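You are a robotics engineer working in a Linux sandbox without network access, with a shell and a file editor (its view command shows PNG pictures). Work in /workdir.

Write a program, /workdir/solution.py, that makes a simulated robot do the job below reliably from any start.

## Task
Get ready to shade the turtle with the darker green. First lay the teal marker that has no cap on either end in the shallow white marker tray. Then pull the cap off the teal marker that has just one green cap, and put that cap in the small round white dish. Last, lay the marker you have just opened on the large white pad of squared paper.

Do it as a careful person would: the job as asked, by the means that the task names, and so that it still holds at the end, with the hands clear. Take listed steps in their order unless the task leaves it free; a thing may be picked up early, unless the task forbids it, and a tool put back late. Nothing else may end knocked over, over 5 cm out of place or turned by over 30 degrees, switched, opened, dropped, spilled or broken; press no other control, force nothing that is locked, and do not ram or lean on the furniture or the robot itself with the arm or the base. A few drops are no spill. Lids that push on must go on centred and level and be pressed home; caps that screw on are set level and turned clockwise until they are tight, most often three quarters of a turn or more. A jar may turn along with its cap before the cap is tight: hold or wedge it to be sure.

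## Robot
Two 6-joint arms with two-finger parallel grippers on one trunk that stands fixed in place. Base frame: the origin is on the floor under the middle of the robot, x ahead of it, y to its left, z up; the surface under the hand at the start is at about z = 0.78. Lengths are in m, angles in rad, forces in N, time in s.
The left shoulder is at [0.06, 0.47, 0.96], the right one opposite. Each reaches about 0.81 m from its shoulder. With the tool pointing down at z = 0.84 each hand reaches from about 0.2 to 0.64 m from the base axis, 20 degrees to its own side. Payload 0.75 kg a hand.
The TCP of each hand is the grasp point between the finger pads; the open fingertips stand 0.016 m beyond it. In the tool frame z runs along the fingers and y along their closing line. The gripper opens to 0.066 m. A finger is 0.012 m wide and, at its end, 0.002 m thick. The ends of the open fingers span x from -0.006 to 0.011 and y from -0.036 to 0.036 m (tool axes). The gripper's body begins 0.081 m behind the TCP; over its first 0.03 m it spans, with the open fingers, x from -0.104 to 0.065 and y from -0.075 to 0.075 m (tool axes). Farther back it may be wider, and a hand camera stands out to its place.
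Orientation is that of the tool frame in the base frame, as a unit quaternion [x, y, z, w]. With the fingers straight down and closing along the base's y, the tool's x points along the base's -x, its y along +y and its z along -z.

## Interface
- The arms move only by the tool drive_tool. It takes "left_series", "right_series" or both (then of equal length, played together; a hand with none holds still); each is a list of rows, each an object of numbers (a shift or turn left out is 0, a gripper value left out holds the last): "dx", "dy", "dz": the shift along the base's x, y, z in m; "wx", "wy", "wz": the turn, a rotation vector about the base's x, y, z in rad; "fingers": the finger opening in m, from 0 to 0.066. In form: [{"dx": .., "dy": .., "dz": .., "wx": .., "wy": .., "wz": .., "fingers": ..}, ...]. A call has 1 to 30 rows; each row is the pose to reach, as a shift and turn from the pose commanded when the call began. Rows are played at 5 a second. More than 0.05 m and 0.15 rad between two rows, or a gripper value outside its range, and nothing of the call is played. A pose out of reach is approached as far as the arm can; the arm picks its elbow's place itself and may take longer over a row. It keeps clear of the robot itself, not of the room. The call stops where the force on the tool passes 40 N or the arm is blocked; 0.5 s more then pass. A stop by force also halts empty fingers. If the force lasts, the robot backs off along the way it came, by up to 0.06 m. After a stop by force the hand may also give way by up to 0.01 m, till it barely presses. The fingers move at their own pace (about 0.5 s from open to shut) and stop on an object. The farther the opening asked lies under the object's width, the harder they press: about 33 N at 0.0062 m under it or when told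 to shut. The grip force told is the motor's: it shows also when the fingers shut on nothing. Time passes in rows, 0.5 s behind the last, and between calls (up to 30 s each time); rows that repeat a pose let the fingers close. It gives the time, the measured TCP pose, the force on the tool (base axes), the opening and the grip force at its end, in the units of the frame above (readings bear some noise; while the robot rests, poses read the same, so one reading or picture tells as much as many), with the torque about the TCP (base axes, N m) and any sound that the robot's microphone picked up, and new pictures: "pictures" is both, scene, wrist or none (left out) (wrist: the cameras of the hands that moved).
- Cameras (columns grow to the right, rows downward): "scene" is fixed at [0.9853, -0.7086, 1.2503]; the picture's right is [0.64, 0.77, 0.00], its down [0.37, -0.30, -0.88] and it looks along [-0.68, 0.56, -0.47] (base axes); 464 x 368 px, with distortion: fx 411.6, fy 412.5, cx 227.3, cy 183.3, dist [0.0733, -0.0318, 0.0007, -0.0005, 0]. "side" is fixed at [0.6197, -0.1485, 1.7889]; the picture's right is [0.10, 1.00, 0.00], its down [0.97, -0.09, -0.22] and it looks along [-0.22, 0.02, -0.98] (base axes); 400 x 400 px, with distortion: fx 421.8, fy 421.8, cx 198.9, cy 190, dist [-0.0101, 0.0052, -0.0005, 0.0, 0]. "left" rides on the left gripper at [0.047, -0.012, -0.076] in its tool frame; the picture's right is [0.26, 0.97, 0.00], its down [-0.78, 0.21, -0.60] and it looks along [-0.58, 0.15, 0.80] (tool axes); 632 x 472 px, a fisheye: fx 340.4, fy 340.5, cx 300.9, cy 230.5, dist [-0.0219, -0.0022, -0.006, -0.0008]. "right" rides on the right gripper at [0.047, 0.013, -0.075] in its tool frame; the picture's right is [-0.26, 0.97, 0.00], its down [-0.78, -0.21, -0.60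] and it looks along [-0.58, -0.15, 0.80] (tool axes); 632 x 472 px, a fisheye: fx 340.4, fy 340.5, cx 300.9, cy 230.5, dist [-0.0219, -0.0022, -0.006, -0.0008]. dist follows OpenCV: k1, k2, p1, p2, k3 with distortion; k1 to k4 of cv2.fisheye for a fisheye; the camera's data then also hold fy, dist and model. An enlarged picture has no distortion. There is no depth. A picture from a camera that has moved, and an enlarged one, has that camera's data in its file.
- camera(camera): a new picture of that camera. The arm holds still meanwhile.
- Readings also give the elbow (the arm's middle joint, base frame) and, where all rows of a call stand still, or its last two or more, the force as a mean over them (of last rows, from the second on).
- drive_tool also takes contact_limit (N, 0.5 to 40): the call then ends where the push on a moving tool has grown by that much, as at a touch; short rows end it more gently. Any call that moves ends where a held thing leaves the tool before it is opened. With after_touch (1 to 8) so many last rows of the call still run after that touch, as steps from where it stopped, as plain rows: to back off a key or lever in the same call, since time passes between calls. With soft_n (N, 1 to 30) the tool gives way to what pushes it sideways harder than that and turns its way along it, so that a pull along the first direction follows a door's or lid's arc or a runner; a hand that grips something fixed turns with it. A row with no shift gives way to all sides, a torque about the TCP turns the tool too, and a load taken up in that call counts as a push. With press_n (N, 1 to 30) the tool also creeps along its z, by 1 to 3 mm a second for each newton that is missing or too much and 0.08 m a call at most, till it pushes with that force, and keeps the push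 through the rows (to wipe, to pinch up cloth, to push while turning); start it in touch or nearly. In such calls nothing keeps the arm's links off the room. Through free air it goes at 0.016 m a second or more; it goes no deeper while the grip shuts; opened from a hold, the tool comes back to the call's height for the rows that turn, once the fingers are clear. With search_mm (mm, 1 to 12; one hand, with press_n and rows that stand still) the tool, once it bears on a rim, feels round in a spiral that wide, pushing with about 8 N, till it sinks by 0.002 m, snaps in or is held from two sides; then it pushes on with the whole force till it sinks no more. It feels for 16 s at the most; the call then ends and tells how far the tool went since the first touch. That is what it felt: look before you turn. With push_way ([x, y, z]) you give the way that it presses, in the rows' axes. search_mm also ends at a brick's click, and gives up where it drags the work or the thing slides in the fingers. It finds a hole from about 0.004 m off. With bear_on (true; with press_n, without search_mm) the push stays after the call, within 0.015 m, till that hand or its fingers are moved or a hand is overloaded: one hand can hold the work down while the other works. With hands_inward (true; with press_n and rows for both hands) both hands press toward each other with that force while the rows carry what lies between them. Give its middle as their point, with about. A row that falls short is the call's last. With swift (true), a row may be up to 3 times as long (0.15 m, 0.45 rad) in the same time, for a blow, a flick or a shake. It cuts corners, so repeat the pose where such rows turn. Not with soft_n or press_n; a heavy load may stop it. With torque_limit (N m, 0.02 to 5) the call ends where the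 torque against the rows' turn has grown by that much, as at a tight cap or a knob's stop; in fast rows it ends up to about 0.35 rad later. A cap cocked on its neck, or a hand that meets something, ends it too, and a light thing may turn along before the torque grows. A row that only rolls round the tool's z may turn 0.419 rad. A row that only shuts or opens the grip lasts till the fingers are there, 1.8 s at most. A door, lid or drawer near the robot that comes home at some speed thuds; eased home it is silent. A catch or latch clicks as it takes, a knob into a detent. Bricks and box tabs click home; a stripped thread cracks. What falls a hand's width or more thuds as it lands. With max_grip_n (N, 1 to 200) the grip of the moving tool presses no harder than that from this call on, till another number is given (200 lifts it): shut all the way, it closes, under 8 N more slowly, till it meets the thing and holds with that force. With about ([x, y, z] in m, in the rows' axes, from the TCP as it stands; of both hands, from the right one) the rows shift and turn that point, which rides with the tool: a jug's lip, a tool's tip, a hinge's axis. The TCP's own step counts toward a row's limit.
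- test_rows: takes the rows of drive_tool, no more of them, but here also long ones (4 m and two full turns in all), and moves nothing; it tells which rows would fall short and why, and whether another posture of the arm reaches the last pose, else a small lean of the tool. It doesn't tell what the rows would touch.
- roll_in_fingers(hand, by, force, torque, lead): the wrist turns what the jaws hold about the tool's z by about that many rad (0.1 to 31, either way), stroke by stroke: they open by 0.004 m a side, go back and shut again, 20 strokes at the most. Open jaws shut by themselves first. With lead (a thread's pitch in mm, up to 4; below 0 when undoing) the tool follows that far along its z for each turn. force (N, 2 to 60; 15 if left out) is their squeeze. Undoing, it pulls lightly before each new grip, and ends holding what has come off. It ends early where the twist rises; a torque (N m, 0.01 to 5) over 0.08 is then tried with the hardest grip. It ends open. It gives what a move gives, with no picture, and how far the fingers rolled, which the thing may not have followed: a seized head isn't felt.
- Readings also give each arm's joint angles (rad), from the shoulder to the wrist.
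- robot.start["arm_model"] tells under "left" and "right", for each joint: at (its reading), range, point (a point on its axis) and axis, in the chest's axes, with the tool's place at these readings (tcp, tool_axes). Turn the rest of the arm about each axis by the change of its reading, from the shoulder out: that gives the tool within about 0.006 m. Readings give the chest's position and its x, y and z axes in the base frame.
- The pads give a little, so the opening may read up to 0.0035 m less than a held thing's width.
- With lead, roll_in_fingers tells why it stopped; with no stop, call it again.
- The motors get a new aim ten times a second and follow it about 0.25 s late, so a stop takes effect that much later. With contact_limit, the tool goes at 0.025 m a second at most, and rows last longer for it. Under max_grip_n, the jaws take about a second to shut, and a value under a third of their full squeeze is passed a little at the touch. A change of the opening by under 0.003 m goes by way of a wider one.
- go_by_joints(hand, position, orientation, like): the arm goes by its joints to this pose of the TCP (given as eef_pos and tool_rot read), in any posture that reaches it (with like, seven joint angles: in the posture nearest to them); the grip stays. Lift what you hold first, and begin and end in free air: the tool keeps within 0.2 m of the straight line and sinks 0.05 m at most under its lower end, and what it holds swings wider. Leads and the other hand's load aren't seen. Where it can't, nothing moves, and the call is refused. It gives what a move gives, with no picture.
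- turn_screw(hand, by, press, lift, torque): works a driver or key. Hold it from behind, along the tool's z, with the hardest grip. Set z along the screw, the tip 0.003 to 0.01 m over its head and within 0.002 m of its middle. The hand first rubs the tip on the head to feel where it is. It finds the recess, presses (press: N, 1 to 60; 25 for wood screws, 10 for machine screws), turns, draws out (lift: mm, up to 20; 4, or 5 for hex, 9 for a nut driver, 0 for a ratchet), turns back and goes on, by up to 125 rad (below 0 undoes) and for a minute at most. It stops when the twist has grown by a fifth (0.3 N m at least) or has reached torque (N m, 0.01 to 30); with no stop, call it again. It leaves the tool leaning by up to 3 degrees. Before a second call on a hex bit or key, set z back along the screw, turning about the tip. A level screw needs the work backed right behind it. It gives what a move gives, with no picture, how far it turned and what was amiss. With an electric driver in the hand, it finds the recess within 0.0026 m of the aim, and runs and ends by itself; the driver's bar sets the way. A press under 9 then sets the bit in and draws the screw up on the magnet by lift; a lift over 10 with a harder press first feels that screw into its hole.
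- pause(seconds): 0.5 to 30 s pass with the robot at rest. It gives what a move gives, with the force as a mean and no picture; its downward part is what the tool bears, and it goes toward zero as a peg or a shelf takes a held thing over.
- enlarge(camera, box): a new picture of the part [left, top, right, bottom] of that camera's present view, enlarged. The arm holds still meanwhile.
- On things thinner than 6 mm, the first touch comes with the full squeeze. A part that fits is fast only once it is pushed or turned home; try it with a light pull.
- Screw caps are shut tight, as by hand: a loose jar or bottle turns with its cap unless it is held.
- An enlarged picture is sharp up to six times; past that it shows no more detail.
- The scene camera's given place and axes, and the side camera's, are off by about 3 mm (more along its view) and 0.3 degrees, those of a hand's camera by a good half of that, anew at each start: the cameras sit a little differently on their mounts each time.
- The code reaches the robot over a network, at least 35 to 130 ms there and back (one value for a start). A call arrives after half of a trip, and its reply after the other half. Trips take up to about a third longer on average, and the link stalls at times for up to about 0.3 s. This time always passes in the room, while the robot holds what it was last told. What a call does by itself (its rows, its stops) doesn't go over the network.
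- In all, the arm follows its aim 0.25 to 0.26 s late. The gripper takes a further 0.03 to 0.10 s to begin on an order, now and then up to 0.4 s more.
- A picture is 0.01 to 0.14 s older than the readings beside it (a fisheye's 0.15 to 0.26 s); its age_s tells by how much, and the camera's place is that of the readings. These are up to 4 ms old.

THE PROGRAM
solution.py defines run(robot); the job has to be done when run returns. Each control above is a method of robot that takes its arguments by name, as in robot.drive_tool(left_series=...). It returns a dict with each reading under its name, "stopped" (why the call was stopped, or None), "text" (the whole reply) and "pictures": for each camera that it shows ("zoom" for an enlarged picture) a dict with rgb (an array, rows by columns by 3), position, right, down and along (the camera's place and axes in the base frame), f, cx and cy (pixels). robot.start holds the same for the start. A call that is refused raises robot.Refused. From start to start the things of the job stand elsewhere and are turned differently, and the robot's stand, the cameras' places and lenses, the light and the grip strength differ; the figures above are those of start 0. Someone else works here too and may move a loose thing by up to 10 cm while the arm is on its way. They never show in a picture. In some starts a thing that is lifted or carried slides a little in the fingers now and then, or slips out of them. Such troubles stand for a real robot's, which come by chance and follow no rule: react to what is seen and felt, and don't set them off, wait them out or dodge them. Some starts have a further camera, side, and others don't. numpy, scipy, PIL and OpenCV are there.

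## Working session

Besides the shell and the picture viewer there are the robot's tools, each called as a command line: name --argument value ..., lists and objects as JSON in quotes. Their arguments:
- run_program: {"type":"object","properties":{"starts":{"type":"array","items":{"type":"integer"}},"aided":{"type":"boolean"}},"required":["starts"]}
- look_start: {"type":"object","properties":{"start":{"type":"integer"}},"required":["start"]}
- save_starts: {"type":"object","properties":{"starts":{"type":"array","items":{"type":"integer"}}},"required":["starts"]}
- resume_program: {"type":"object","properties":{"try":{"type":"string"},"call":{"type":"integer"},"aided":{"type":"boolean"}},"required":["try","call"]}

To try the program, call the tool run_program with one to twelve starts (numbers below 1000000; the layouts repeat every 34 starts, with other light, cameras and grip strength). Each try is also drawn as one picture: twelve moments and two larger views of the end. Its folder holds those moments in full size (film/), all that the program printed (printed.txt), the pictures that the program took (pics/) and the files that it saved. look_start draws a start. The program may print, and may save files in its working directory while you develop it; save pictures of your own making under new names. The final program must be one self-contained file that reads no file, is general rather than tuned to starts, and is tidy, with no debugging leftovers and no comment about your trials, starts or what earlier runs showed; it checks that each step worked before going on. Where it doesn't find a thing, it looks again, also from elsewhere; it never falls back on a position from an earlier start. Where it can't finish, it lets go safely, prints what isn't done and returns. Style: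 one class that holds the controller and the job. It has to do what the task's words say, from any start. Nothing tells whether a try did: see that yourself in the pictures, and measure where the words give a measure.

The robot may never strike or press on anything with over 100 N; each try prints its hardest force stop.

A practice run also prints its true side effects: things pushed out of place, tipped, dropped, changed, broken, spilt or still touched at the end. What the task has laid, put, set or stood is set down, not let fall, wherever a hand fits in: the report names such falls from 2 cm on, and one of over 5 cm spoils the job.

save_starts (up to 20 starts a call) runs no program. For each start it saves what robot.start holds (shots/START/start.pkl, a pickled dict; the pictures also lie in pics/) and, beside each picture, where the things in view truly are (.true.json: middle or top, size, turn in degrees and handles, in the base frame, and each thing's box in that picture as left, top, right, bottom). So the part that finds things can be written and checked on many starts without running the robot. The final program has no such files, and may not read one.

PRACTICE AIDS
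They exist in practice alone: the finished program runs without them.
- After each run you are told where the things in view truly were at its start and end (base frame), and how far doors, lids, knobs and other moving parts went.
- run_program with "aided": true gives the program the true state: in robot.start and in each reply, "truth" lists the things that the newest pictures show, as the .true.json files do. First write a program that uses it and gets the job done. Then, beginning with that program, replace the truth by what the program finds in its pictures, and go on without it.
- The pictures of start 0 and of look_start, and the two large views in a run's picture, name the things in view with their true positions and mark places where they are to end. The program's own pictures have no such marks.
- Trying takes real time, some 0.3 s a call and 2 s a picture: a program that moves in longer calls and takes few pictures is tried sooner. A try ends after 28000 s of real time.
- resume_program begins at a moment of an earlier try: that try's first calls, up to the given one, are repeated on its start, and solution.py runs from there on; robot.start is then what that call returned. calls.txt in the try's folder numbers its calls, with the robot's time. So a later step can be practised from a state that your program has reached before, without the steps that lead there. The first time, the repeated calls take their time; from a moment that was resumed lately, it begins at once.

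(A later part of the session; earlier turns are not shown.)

```bash
cd /workdir && cat dev/p1_geo.py
```

```text
"""Put the bare marker in the tray, uncap the other one, put its cap in the dish, lay it on the pad.

The arms' readings are a few degrees off, so each hand picture is matched to the table's grain as the
scene camera shows it. That calibrates the arms as they work; things are found by colour and outline.
"""
from types import SimpleNamespace as Record

import cv2
import numpy as np
from scipy.spatial.transform import Rotation

HANDS = ("left", "right")
UP = np.array([0.0, 0.0, 1.0])
TABLE = 0.78
AREA = np.array([[0.19, -0.72], [0.80, 0.46]])  # the table within the arms' reach

# The arms: the six moving joints, the lead that each needs against its friction, and their droop.
JOINTS = [0, 1, 3, 4, 5, 6]
PLAY = np.array([3.0, 19.5, 8.3, 2.5, 4.0, 3.0]) * 1e-3
DROOP = np.array([0.0, 0.049, 0.017, 0.0, 0.0, 0.0])
TIP = np.array([0.001, 0.0, 0.016])  # the fingertips' edge that is lowest on a leaning hand

# Calibration: the scene camera's error, then for each arm its joint offsets, its camera's seat and
# what is left over at its present place. SPREAD is how large each may be.
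SCENE = slice(0, 6)
OFFSETS = {"left": slice(6, 12), "right": slice(24, 30)}
SEAT = {"left": slice(12, 18), "right": slice(30, 36)}
LOCAL = {"left": slice(18, 24), "right": slice(36, 42)}
ARM_SPREAD = [0.025, 0.01, 0.015, 0.08, 0.03, 0.04] + [0.0012] * 3 + [0.003] * 3 + [0.0007] * 3 + [0.003] * 3
SPREAD = np.array([0.005] * 3 + [0.006] * 3 + ARM_SPREAD * 2)


# ---------------------------------------------------------------- geometry and kinematics

def turn(vector):
    return cv2.Rodrigues(np.asarray(vector, float))[0]


def turn_vector(matrix):
    return Rotation.from_matrix(matrix).as_rotvec()


def wrap(angle):
    return (angle + np.pi) % (2 * np.pi) - np.pi


def level(yaw):
    return np.array([np.cos(yaw), np.sin(yaw), 0.0])


def heading(vector):
    return np.arctan2(vector[1], vector[0])


def tool_axes(yaw, lean):
    """Fingers down and closing level, the camera side toward yaw, the fingertips leaning that way."""
    return turn(UP * yaw) @ np.diag([1.0, -1.0, -1.0]) @ turn([0.0, lean, 0.0])


def tool_yaw(axes):
    return heading(axes[:, 1]) + np.pi / 2


def box(xs, ys, zs):
    return np.array([(x, y, z) for x in xs for y in ys for z in zs])


def make_arm(model, chest):
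    axes = np.array(model["axis"])[JOINTS]
    return Record(at=np.array(model["at"])[JOINTS], limits=np.array(model["range"])[JOINTS],
                  points=np.array(model["point"])[JOINTS] + chest, tcp=np.array(model["tcp"]) + chest,
                  axes=axes / np.linalg.norm(axes, axis=1)[:, None],
                  tool=Rotation.from_matrix(np.array(model["tool_axes"]).T).as_matrix(), lead=np.zeros(6))


def forward(arm, joints):
    """The TCP's place, the tool's axes and the Jacobian."""
    rot, shift, axes, points = np.eye(3), np.zeros(3), [], []
    for axis, point, angle in zip(arm.axes, arm.points, joints - arm.at):
        axes.append(rot @ axis)
        points.append(rot @ point + shift)
        rot = rot @ turn(axis * angle)
        shift = points[-1] - rot @ point
    tcp = rot @ arm.tcp + shift
    return tcp, rot @ arm.tool, np.vstack([np.cross(axes, tcp - np.array(points)).T, np.array(axes).T])


def inverse(arm, tcp, axes, joints):
    """The joints near the given ones that bring the tool to this pose, and how far they miss it."""
    weight = np.array([1, 1, 1, 0.2, 0.2, 0.2])
    for _ in range(40):
        place, rot, jacobian = forward(arm, joints)
        error = np.r_[tcp - place, turn_vector(axes @ rot.T)] * weight
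        if np.linalg.norm(error) < 2e-5:
            break
        jacobian = jacobian * weight[:, None]
        step = jacobian.T @ np.linalg.solve(jacobian @ jacobian.T + 2e-5 * np.eye(6), error)
        joints = np.clip(joints + step * min(1.0, 0.3 / (np.abs(step).max() + 1e-9)), *arm.limits.T)
    return joints, np.linalg.norm(error)


def wrist_roll(arm, point, axes):
    """How far a hand at this pose is turned from facing its own shoulder with its camera side."""
    return wrap(tool_yaw(axes) - heading(arm.points[0] - point))


def finger_parts(opening):
    """Convex pieces of both fingers in the tool frame: the two blades first."""
    blade = np.vstack([box((0.001, 0.008), (0, 0.003), (0.016,)), box((-0.02, 0.024), (0.0055, 0.024), (-0.048,))])
    knuckle = np.array([(0.0205 + 0.009 * np.cos(a), y, -0.051 + 0.009 * np.sin(a))
                        for a in np.arange(8) * np.pi / 4 for y in (0.005, 0.024)])
    root = box((-0.0215, 0.021), (0.0055, 0.025), (-0.048, -0.085))
    return [(part + [0, opening / 2, 0]) * [1, side, 1] for part in (blade, knuckle, root) for side in (-1, 1)]


# ---------------------------------------------------------------- cameras

def make_view(picture):
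    axes = np.array([picture["right"], picture["down"], picture["along"]]).T
    return Record(rgb=np.asarray(picture["rgb"]), place=np.array(picture["position"], float),
                  axes=Rotation.from_matrix(axes).as_matrix(), fisheye=picture.get("model") == "fisheye",
                  focal=np.array([picture["f"], picture.get("fy", picture["f"])]),
                  centre=np.array([picture["cx"], picture["cy"]]), dist=np.array(picture.get("dist", np.zeros(5))))


def project(view, points):
    x, y, z = np.moveaxis((points - view.place) @ view.axes, -1, 0)
    k = view.dist
    if view.fisheye:
        radius = np.hypot(x, y) + 1e-9
        angle = np.arctan2(radius, z)
        square = np.minimum(angle, 1.3) ** 2
        gain = angle * (1 + square * (k[0] + square * (k[1] + square * (k[2] + square * k[3])))) / radius
        u, v = x * gain, y * gain
    else:
        x, y = x / np.maximum(z, 1e-3), y / np.maximum(z, 1e-3)
        square = np.minimum(x * x + y * y, 1.0)
        gain = 1 + square * (k[0] + square * (k[1] + square * k[4]))
        u = x * gain + 2 * k[2] * x * y + k[3] * (square + 2 * x * x)
        v = y * gain + 2 * k[3] * x * y + k[2] * (square + 2 * y * y)
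    return (np.stack([u, v], -1) * view.focal + view.centre).astype(np.float32)


def sample(view, image, points):
    """An image's values at a grid of points in the room; zero outside the picture."""
    return cv2.remap(image, project(view, points), None, cv2.INTER_LINEAR)


def grid(low, high, step, height):
    x, y = np.meshgrid(np.arange(low[0], high[0], step), np.arange(low[1], high[1], step), indexing="ij")
    return np.dstack([x, y, np.full_like(x, height)])


def on_table(origin, rays):
    return origin + rays * ((TABLE - origin[2]) / rays[..., 2:])


def silhouette(view, parts):
    """The pixels that these convex pieces cover."""
    mask = np.zeros(view.rgb.shape[:2], np.uint8)
    share = np.linspace(0, 0.5, 4)[:, None]
    for part in parts:
        points = (part[:, None, None] * share + part[None, :, None] * (1 - share)).reshape(-1, 3)
        rays = points - view.place
        points = points[rays @ view.axes[:, 2] > 0.05 * np.linalg.norm(rays, axis=1)]
        if len(points) > 2:
            outline = cv2.convexHull(np.round(project(view, points) * 16).astype(np.int32))
            cv2.fillConvexPoly(mask, outline, 1, cv2.LINE_8, 4)
    return mask


def climb(score, start, steps, rounds=5):
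    """Pattern search for the highest score."""
    best, steps = np.array(start, float), np.array(steps, float)
    top = score(best)
    for _ in range(rounds):
        for _ in range(12):
            before = top
            for step in np.vstack([np.diag(steps), -np.diag(steps)]):
                value = score(best + step)
                if value > top:
                    best, top = best + step, value
            if top == before:
                break
        steps /= 2
    return best


def camera_seat(view, opening):
    """How far a hand camera (given in the tool frame) sits from its stated place, by its fingertips."""
    light = cv2.GaussianBlur(view.rgb.max(axis=2), (0, 0), 0.8).astype(np.float32)
    tips = [box((-0.004, 0.012), (side * opening / 2, side * (opening / 2 + 0.008)), (0.016, -0.004))
            for side in (-1, 1)]
    near = cv2.dilate(silhouette(view, tips), np.ones((25, 25))) > 0
    dark, bright = np.percentile(light[near], (15, 80))
    evidence = np.clip((0.6 * dark + 0.4 * bright - light) / 15, -1, 1) * near
    blades = finger_parts(opening)[:2]
    return climb(lambda seat: evidence[silhouette(view, [blade - seat for blade in blades]) > 0].sum()
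                 - 1e6 * seat @ seat, np.zeros(3), [0.001] * 3, 4)


# ---------------------------------------------------------------- colours and the table's grain

def ramp(value, zero, one):
    return np.clip((value - zero) / (one - zero), 0, 1)


def sort_colours(view, hidden):
    """Give the view soft masks of its colours, judged against the wood's, and the wood's grain."""
    rows, columns = np.indices(hidden.shape)
    view.free = (hidden == 0) & (np.minimum(rows, columns) > 1) & (rows < len(rows) - 2) & (columns < rows.shape[1] - 2)
    if view.fisheye:
        view.free &= np.hypot(columns - view.centre[0], rows - view.centre[1]) < 1.03 * view.focal[0]
    logs = np.log(cv2.GaussianBlur(view.rgb, (0, 0), 0.7).astype(np.float32) + 8)
    tones = np.dstack([logs[..., 0] - logs[..., 1], logs[..., 2] - logs[..., 1], logs[..., 1]])
    warmth = tones[..., 0] - tones[..., 1]
    lit = view.free & (tones[..., 2] > 4.2) & (tones[..., 0] > 0.03) & (tones[..., 1] < -0.05)
    if lit.sum() > 500:
        lit &= warmth > np.percentile(warmth[lit], 85) - 0.18
        tones = tones - np.median(tones[lit], axis=0)
    else:
        tones = tones - np.float32([0.19, -0.21, 5.1])
    red, blue, light = np.moveaxis(tones, -1, 0)
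    wood = ramp(blue - red, 0.29, 0.19) * ramp(red, -0.16, -0.1) * ramp(light, -1.2, -0.9)
    green = ramp(red, -0.14, -0.22) * ramp(blue, 0.13, 0.03) * ramp(light, -0.9, -0.6)
    teal = ramp(red, -0.24, -0.32) * ramp(blue, 0.08, 0.15)
    dark = ramp(light, -0.25, -0.55) * (1 - wood) * (1 - green)
    white = np.clip(1 - wood - green - np.maximum(teal, dark), 0, 1)
    free = view.free.astype(np.float32)
    view.colours = {name: (mask * free).astype(np.float32) for name, mask in
                    dict(free=free, wood=wood, green=green, teal=teal, dark=dark, white=white).items()}
    plain = cv2.erode((view.colours["wood"] > 0.5).astype(np.float32), np.ones((5, 5)))
    view.grain = np.dstack([np.log(view.rgb.mean(axis=2, dtype=np.float32) + 12), plain])


def grain_from_above(view, points):
    """The fine pattern of the wood at a grid of table points, and where the view shows it."""
    light, plain = np.moveaxis(sample(view, view.grain, points), -1, 0)
    plain = (plain > 0.99).astype(np.float32)
    fine, coarse = (cv2.GaussianBlur(light * plain, (0, 0), blur) / (cv2.GaussianBlur(plain, (0, 0), blur) + 1e-4)
                    for blur in (1, 6))
    return (fine - coarse) * plain, plain


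def match_grain(pattern, reference, usable, reach):
    """Pairs of pixels (row, column) at which the pattern and the reference show the same wood."""
    half = 15
    edge = half + reach
    cover = cv2.blur(usable, (2 * half, 2 * half))
    places = [(i, j) for i in range(edge, pattern.shape[0] - edge, half)
              for j in range(edge, pattern.shape[1] - edge, half) if cover[i, j] > 0.8]
    pairs = []
    for i, j in places[::len(places) // 400 + 1]:
        fit = cv2.matchTemplate(reference[i - edge:i + edge + 1, j - edge:j + edge + 1],
                                pattern[i - half:i + half + 1, j - half:j + half + 1], cv2.TM_CCOEFF_NORMED)
        _, top, _, (v, u) = cv2.minMaxLoc(fit)
        if top > 0.4 and 0 < min(u, v) and max(u, v) < 2 * reach:
            across = [(a - b) / (2 * (a + b - 2 * top) - 1e-9)
                      for a, b in ((fit[u - 1, v], fit[u + 1, v]), (fit[u, v - 1], fit[u, v + 1]))]
            pairs.append([(i, j), (i + u - reach + across[0], j + v - reach + across[1])])
    if len(pairs) < 15:
        return np.zeros((0, 2, 2))
    pairs = np.array(pairs)
    _, agree = cv2.findHomography(pairs[:, 0], pairs[:, 1], cv2.RANSAC, 2.0)
    return pairs[agree.ravel() > 0]


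def update_estimate(mean, covariance, misfit, noise):
    """Iterated Kalman update for a misfit that ought to be zero."""
    estimate, prior = mean, np.linalg.inv(covariance)
    for _ in range(4):
        error = misfit(estimate)
        slopes = np.array([misfit(estimate + step) - error for step in np.eye(len(mean)) * 1e-5]).T / 1e-5
        weights = 1 / (1 + (error / (1.5 * np.median(np.abs(error)) + 3e-4)) ** 2) / noise ** 2
        information = prior + slopes.T @ (slopes * weights[:, None])
        estimate = estimate - np.linalg.solve(information, prior @ (estimate - mean) + slopes.T @ (weights * error))
    return estimate, np.linalg.inv(information), (estimate - mean) @ prior @ (estimate - mean)
```

```bash
cd /workdir && cat dev/p3_ctl.py && cat dev/t1.py
```

```text
class MarkerJob:
    """The controller of both arms, and the job."""

    def __init__(self, robot):
        self.robot = robot
        chest = np.array(robot.start["chest position"])
        self.arms = {hand: make_arm(robot.start["arm_model"][hand], chest) for hand in HANDS}
        self.errors, self.doubt = np.zeros(len(SPREAD)), np.diag(SPREAD ** 2)
        self.scene = make_view(robot.start["pictures"]["scene"])
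        self.table_map = None
        self.held = dict.fromkeys(HANDS)
        self.known = {}
        self.read(robot.start)

    # ------------------------------------------------------------ moving

    def read(self, reply):
        for hand, arm in self.arms.items():
            arm.place = np.array(reply[hand + "_eef_pos"])
            arm.rot = Rotation.from_quat(reply[hand + "_tool_rot"]).as_matrix()
            arm.joints = inverse(arm, arm.place, arm.rot, np.array(reply[hand + "_joint angles"])[JOINTS])[0]
            arm.opening = reply[hand + "_opening"]

    def true_tool(self, hand, errors):
        arm, local = self.arms[hand], errors[LOCAL[hand]]
        tcp, axes, _ = forward(arm, arm.joints + errors[OFFSETS[hand]])
        return tcp + local[:3], turn(local[3:]) @ axes

    def pose(self, hand):
        """Where the fingertips truly are, and the tool's true axes."""
        tcp, axes = self.true_tool(hand, self.errors)
        return tcp + axes @ TIP, axes

    def solve(self, hand, tip, axes, joints):
        """The joint readings at which the hand truly has this pose, and how far they miss it."""
        offsets, local = self.errors[OFFSETS[hand]], self.errors[LOCAL[hand]]
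        joints, miss = inverse(self.arms[hand], tip - axes @ TIP - local[:3], turn(-local[3:]) @ axes, joints + offsets)
        return joints - offsets, miss

    def reaches(self, hand, tip, axes):
        """Whether the hand gets there with its elbow and wrist bent and no joint near its stop."""
        arm = self.arms[hand]
        side = 1 if hand == "right" else -1
        guess = [side * heading(tip - arm.points[0]), 0.6, 1.4, 0, 1.0, -side * wrist_roll(arm, tip, axes)]
        joints, miss = self.solve(hand, tip, axes, np.array(guess))
        margin = np.minimum(joints - arm.limits[:, 0], arm.limits[:, 1] - joints).min()
        return miss < 5e-4 and margin > 0.1 and joints[2] > 0.5 and joints[4] > 0.35 and abs(joints[3]) < 1.5

    def swing(self, hand, tip, axes):
        """The turn about the vertical to this pose, the way round that the wrist allows."""
        arm, (start, rot) = self.arms[hand], self.pose(hand)
        return (wrist_roll(arm, tip, axes) - wrist_roll(arm, start, rot)
                + wrap(heading(tip - arm.points[0]) - heading(start - arm.points[0])))

    def rows(self, hand, tip, axes, shares):
        """Rows along the straight way to a pose, each joint led by what its friction and droop take."""
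        arm, (start, rot) = self.arms[hand], self.pose(hand)
        swing = self.swing(hand, tip, axes)
        rest = turn_vector(rot.T @ turn(-swing * UP) @ axes)

        def command(joints, lead):
            return forward(arm, joints + lead + DROOP * forward(arm, joints)[2][2])[:2]

        joints, lead, wanted, rows = arm.joints, arm.lead, arm.lead, []
        origin, origin_axes = command(joints, lead)
        for share in shares:
            between = turn(share * swing * UP) @ rot @ turn(share * rest)
            ahead = self.solve(hand, start + share * (tip - start), between, joints)[0]
            wanted = np.clip(wanted + (ahead - joints) * PLAY / 0.001, -PLAY, PLAY)
            joints, lead = ahead, lead + np.clip(wanted - lead, -PLAY, PLAY)
            place, pointing = command(joints, lead)
            step = np.r_[place - origin, turn_vector(pointing @ origin_axes.T)]
            rows.append(dict(zip(("dx", "dy", "dz", "wx", "wy", "wz"), step.tolist())))
        return rows, joints + lead

    def move(self, goals, pace=0.025, **options):
        """Take the hands to their (tip, axes) together. False if the robot stopped on the way."""
        while True:
            need = 0
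            for hand, (tip, axes) in goals.items():
                start, rot = self.pose(hand)
                swing = self.swing(hand, tip, axes)
                angle = np.hypot(swing, np.linalg.norm(turn_vector(rot.T @ turn(-swing * UP) @ axes)))
                need = max(need, np.linalg.norm(tip - start) / pace, angle / 0.1)
            count = int(min(need, 24)) + 4
            speeds = np.minimum(np.minimum(np.arange(1, count + 1), np.arange(count, 0, -1)), 3)
            shares = np.cumsum(speeds) / speeds.sum() * min(1, 24 / (need + 1e-9))
            plans = {hand: self.rows(hand, *goal, np.r_[shares, shares[-1]]) for hand, goal in goals.items()}
            reply = self.robot.drive_tool(**{hand + "_series": plan[0] for hand, plan in plans.items()}, **options)
            self.read(reply)
            for hand, (_, led) in plans.items():
                arm = self.arms[hand]
                arm.lead = np.zeros(6) if reply["stopped"] else np.clip(led - arm.joints, -1.2 * PLAY, 1.2 * PLAY)
            if reply["stopped"] or need <= 24:
                return not reply["stopped"]

    def settle(self, hand, tip, axes, within, pace=0.025):
        """Move, and correct till the fingertips are that near. False if they don't get there."""
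        for _ in range(4):
            if not self.move({hand: (tip, axes)}, pace):
                return False
            miss = np.linalg.norm(self.pose(hand)[0] - tip)
            if miss < within:
                break
        return miss < within + 0.003

    def fingers(self, hand, opening):
        self.read(self.robot.drive_tool(**{hand + "_series": [{"fingers": opening}] * 3}))

    # ------------------------------------------------------------ looking

    def hand_parts(self, hand, with_body):
        tcp, axes = self.true_tool(hand, self.errors)
        parts = finger_parts(self.arms[hand].opening)
        if with_body:
            parts += [box((-0.03, 0.03), (-0.075, 0.075), (-0.07, -0.2)), box((0, 0.062), (-0.025, 0.025), (-0.07, -0.1))]
        return [tcp + part @ axes.T for part in parts]

    def snapshot(self, hand):
        """A picture from a hand at rest, placed in its tool's frame."""
        self.read(self.robot.pause(seconds=0.5))
        arm, view = self.arms[hand], make_view(self.robot.camera(camera=hand)["pictures"][hand])
        view.place, view.axes = arm.rot.T @ (view.place - arm.place), arm.rot.T @ view.axes
        return view

    def true_camera(self, hand, mount, errors):
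        (tcp, axes), seat = self.true_tool(hand, errors), errors[SEAT[hand]]
        return tcp + axes @ (mount[0] + seat[:3]), axes @ turn(seat[3:]) @ mount[1]

    def from_map(self, points, errors):
        """Where points of the map, which trusts the scene camera's stated place, truly lie."""
        error = errors[SCENE]
        return on_table(self.scene.place + error[:3], (points - self.scene.place) @ turn(error[3:]).T)

    def scene_view(self, middle, width):
        """An enlarged scene picture of the table about a point, placed as stated."""
        size = np.array(self.scene.rgb.shape[1::-1])
        half = size / 2 * np.clip(width * self.scene.focal[0] / np.linalg.norm(middle - self.scene.place) / size[0], 0.17, 1)
        centre = np.clip(project(self.scene, middle), half, size - half)
        reply = self.robot.enlarge(camera="scene", box=np.r_[centre - half, centre + half].astype(int).tolist())
        return make_view(reply["pictures"]["zoom"])

    def map_table(self):
        """The table's grain from above at 1 mm, from the scene camera."""
        points = grid(*AREA, 0.001, TABLE)
        total, weights = 0, 0
        middles = [np.array([0.43, y, TABLE]) for y in (-0.36, -0.12, 0.12)]
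        for view in [self.scene] + [self.scene_view(middle, 0.45) for middle in middles]:
            sort_colours(view, np.zeros(view.rgb.shape[:2]))
            pattern, plain = grain_from_above(view, points)
            weight = plain * float(view.focal[0] / 500) ** 4
            total, weights = total + pattern * weight, weights + weight
        self.table_map = np.dstack([total / (weights + 1e-6), weights > 0]).astype(np.float32)

    def calibrate(self, hand, view, mount):
        """Correct the estimated errors so that this hand picture agrees with the map."""
        mean, doubt, local = self.errors.copy(), self.doubt.copy(), LOCAL[hand]
        mean[local], doubt[local], doubt[:, local] = 0, 0, 0
        doubt[local, local] = np.diag(SPREAD[local] ** 2)
        rough = np.sqrt(np.diag(doubt)[OFFSETS[hand]].sum()) > 0.04
        estimate, result = mean, None
        for coarse, reach in [(2, 32), (2, 8), (1, 5)] if rough else [(1, 10), (1, 4)]:
            view.place, view.axes = self.true_camera(hand, mount, estimate)
            radius = 1.8 * (view.place[2] - TABLE)
            low, high = (np.clip((view.place[:2] + side * radius - AREA[0]) * 1000, 0, self.table_map.shape[:2])
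                         .astype(int) for side in (-1, 1))
            if (high - low).min() < 80:
                break
            shape = (high - low) // coarse
            high = low + shape * coarse
            part = cv2.resize(self.table_map[low[0]:high[0], low[1]:high[1]], shape[::-1], interpolation=cv2.INTER_AREA)

            def map_points(pixels):
                flat = AREA[0] + (low + (pixels + 0.5) * coarse - 0.5) / 1000
                return np.concatenate([flat, np.full_like(flat[..., :1], TABLE)], -1)

            pattern, plain = grain_from_above(view, self.from_map(map_points(np.dstack(np.indices(shape))), estimate))
            pairs = match_grain(pattern, part[..., 0].copy(), plain * part[..., 1], reach)
            if len(pairs) < 15:
                break
            rays = (self.from_map(map_points(pairs[:, 0]), estimate) - view.place) @ view.axes
            matched = map_points(pairs[:, 1])

            def misfit(errors):
                place, axes = self.true_camera(hand, mount, errors)
                return (on_table(place, rays @ axes.T) - self.from_map(matched, errors))[:, :2].ravel()

            result = update_estimate(mean, doubt, misfit, 0.0005 * coarse * np.sqrt(1 + len(pairs) / 40))
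            estimate = result[0]
            view.matches = len(pairs), np.sqrt(np.mean(misfit(estimate) ** 2)) * 1000, result[2]
        if result is not None and result[2] < 150:
            self.errors, self.doubt = result[:2]
        view.place, view.axes = self.true_camera(hand, mount, self.errors)

    def look(self, hand, view=None):
        """A picture from this hand's camera, placed where the camera truly is."""
        view = view or self.snapshot(hand)
        mount = view.place, view.axes
        view.place, view.axes = self.true_camera(hand, mount, self.errors)
        parts = [part for other in HANDS for part in self.hand_parts(other, other != hand)]
        sort_colours(view, cv2.dilate(silhouette(view, parts), np.ones((7, 7))))
        self.calibrate(hand, view, mount)
        return view

    def seat_camera(self, hand):
        view = self.snapshot(hand)
        seat = np.arange(len(SPREAD))[SEAT[hand]][:3]
        self.errors[seat] = camera_seat(view, self.arms[hand].opening)
        self.doubt[seat, seat] = 0.0005 ** 2
        return self.look(hand, view)


import pickle
np.set_printoptions(precision=1, suppress=True, linewidth=200)
class Spy:
    def __init__(s, robot): s.r=robot; s.start=robot.start; s.Refused=robot.Refused; s.truth={}; s.note(robot.start)
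    def note(s, r):
        if 'left_eef_pos' in r: s.last=r
        t=r.get('truth') or []
        if isinstance(t,dict): t=t.get('things',[x for v in t.values() if isinstance(v,list) for x in v])
        for x in t:
            if 'centre' in x: s.truth[x['name']]=x
        if r.get('stopped'): print('   STOP',r.get('time'),r['stopped'])
    def __getattr__(s,n):
        def f(**k):
            r=getattr(s.r,n)(**k); s.note(r); return r
        return f
class Dev(MarkerJob):
    views=[]
    def look(s,hand,reply=None):
        v=super().look(hand,reply); e=s.errors
        print('look',len(s.views),hand,s.pose(hand)[0]*1000,np.round(getattr(v,'matches',0),2).tolist(),'scene',e[:6]*1000,'off',np.degrees(e[OFFSETS[hand]]),'seat',e[SEAT[hand]][:3]*1000,'loc',e[LOCAL[hand]][:3]*1000)
        s.views.append(dict(hand=hand,v={k:getattr(v,k) for k in ('rgb','place','axes','fisheye','focal','centre','dist','free')},truth=dict(s.robot.truth),pose={h:s.pose(h) for h in HANDS},opening={h:s.arms[h].opening for h in HANDS}))
        return v
    def move(s,goals,pace=0.025,**o):
        ok=super().move(goals,pace,**o)
        for h,(t,a) in goals.items(): print('   move',h,t*1000,'err',(s.pose(h)[0]-t)*1000,np.degrees(turn_vector(s.pose(h)[1]@a.T)),'F',s.robot.last[h+'_wrist_force'],'op',s.arms[h].opening,'t',s.robot.last['time'])
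        return ok
def run(robot):
    robot=Spy(robot); j=Dev(robot); j.views=[]; d=np.radians
    try: job(j,robot,d)
    finally: pickle.dump(j.views,open('views.pkl','wb'))
def job(j,robot,d):
    P=lambda *a: np.array(a,float)
    T=lambda n: np.array(robot.truth[n]['centre'])
    j.move({'left':(P(.32,.3,1.03),tool_axes(d(170),d(10))),'right':(P(.36,-.38,1.03),tool_axes(d(190),d(10)))})
    j.map_table()
    j.seat_camera('right'); j.seat_camera('left')
    j.move({'left':(P(.33,.1,.98),tool_axes(d(-150),d(15))),'right':(P(.48,-.27,1.0),tool_axes(d(190),d(10)))}); j.look('left'); j.look('right')
    j.move({'left':(P(.3,.28,1.0),tool_axes(d(-130),d(20))),'right':(P(.38,-.14,.98),tool_axes(d(120),d(25)))}); j.look('left'); j.look('right')
    def pick(c,R):
        j.move({'right':(P(*c[:2],.88),R)}); j.look('right'); j.fingers('right',.04)
        j.settle('right',P(*c[:2],.81),R,.002); j.look('right')
        j.move({'right':(P(*c[:2],.79),R)},.008); j.move({'right':(P(*c[:2],.782),R)},.005); j.look('right')
        j.fingers('right',0); print('grip',j.arms['right'].opening,robot.last['right_gripper_force']); j.look('right')
        j.move({'right':(P(*c[:2],.82),R)},.01); j.look('right')
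    def place(h,c,z,R,up=.82,op=.03):
        j.settle(h,P(*c[:2],up),R,.002,.015); j.look(h)
        j.move({h:(P(*c[:2],z+.008),R)},.008); j.move({h:(P(*c[:2],z),R)},.005); j.look(h)
        j.fingers(h,op); j.move({h:(P(*c[:2],.88),R)},.01); j.fingers(h,.066); j.look(h)
    pick(T('light green marker'),tool_axes(d(90),d(25)))
    place('right',T('marker tray')+[0,.052,0],.785,tool_axes(d(180),d(25)))
    c=T('dark green brush tip cap')-[0,.0175+.052,0]; R=tool_axes(d(90),d(30))
    pick(c,R)
    g=P(.38,-.07,.82); j.settle('right',g,R,.002,.012); j.look('right')
    L=tool_axes(d(-90),d(22)); cap=j.pose('right')[0]+[0,.052+.019,-.002]
    j.move({'left':(cap+[0,.06,.07],L)}); j.fingers('left',.04); j.look('left')
    j.settle('left',cap+[0,.02,.025],L,.002,.01); j.look('left'); j.look('right')
    j.settle('left',cap,L,.001,.005); j.look('left'); j.look('right')
    print(T('dark green brush tip cap'))
    j.fingers('left',0); print('grip',j.arms['left'].opening,robot.last['left_gripper_force']); j.look('left')
    for k in range(1,6):
        j.move({'left':(cap+[0,.008*k,0],L),'right':(g-[0,.002*k,0],R)},.004); print(robot.last['text'].split('chest')[-1][-150:].replace('\n','|') if 'sound' in robot.last['text'] else '')
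    j.look('left'); j.look('right')
    j.move({'left':(cap+[0,.05,.01],L),'right':(g+[0,-.09,0],R)},.012)
    robot.camera(camera='side')
    place('left',T('bead dish') if 'bead dish' in robot.truth else P(.3,.1,0),.787,L,.828,.024)
    j.move({'left':(P(.3,.28,1.0),tool_axes(d(-130),d(20)))})
    p=T('grid paper pad'); place('right',p,.786,tool_axes(d(70),d(30)))
    j.move({'right':(P(.42,-.3,1.0),tool_axes(d(150),d(10)))}); j.look('right')
```

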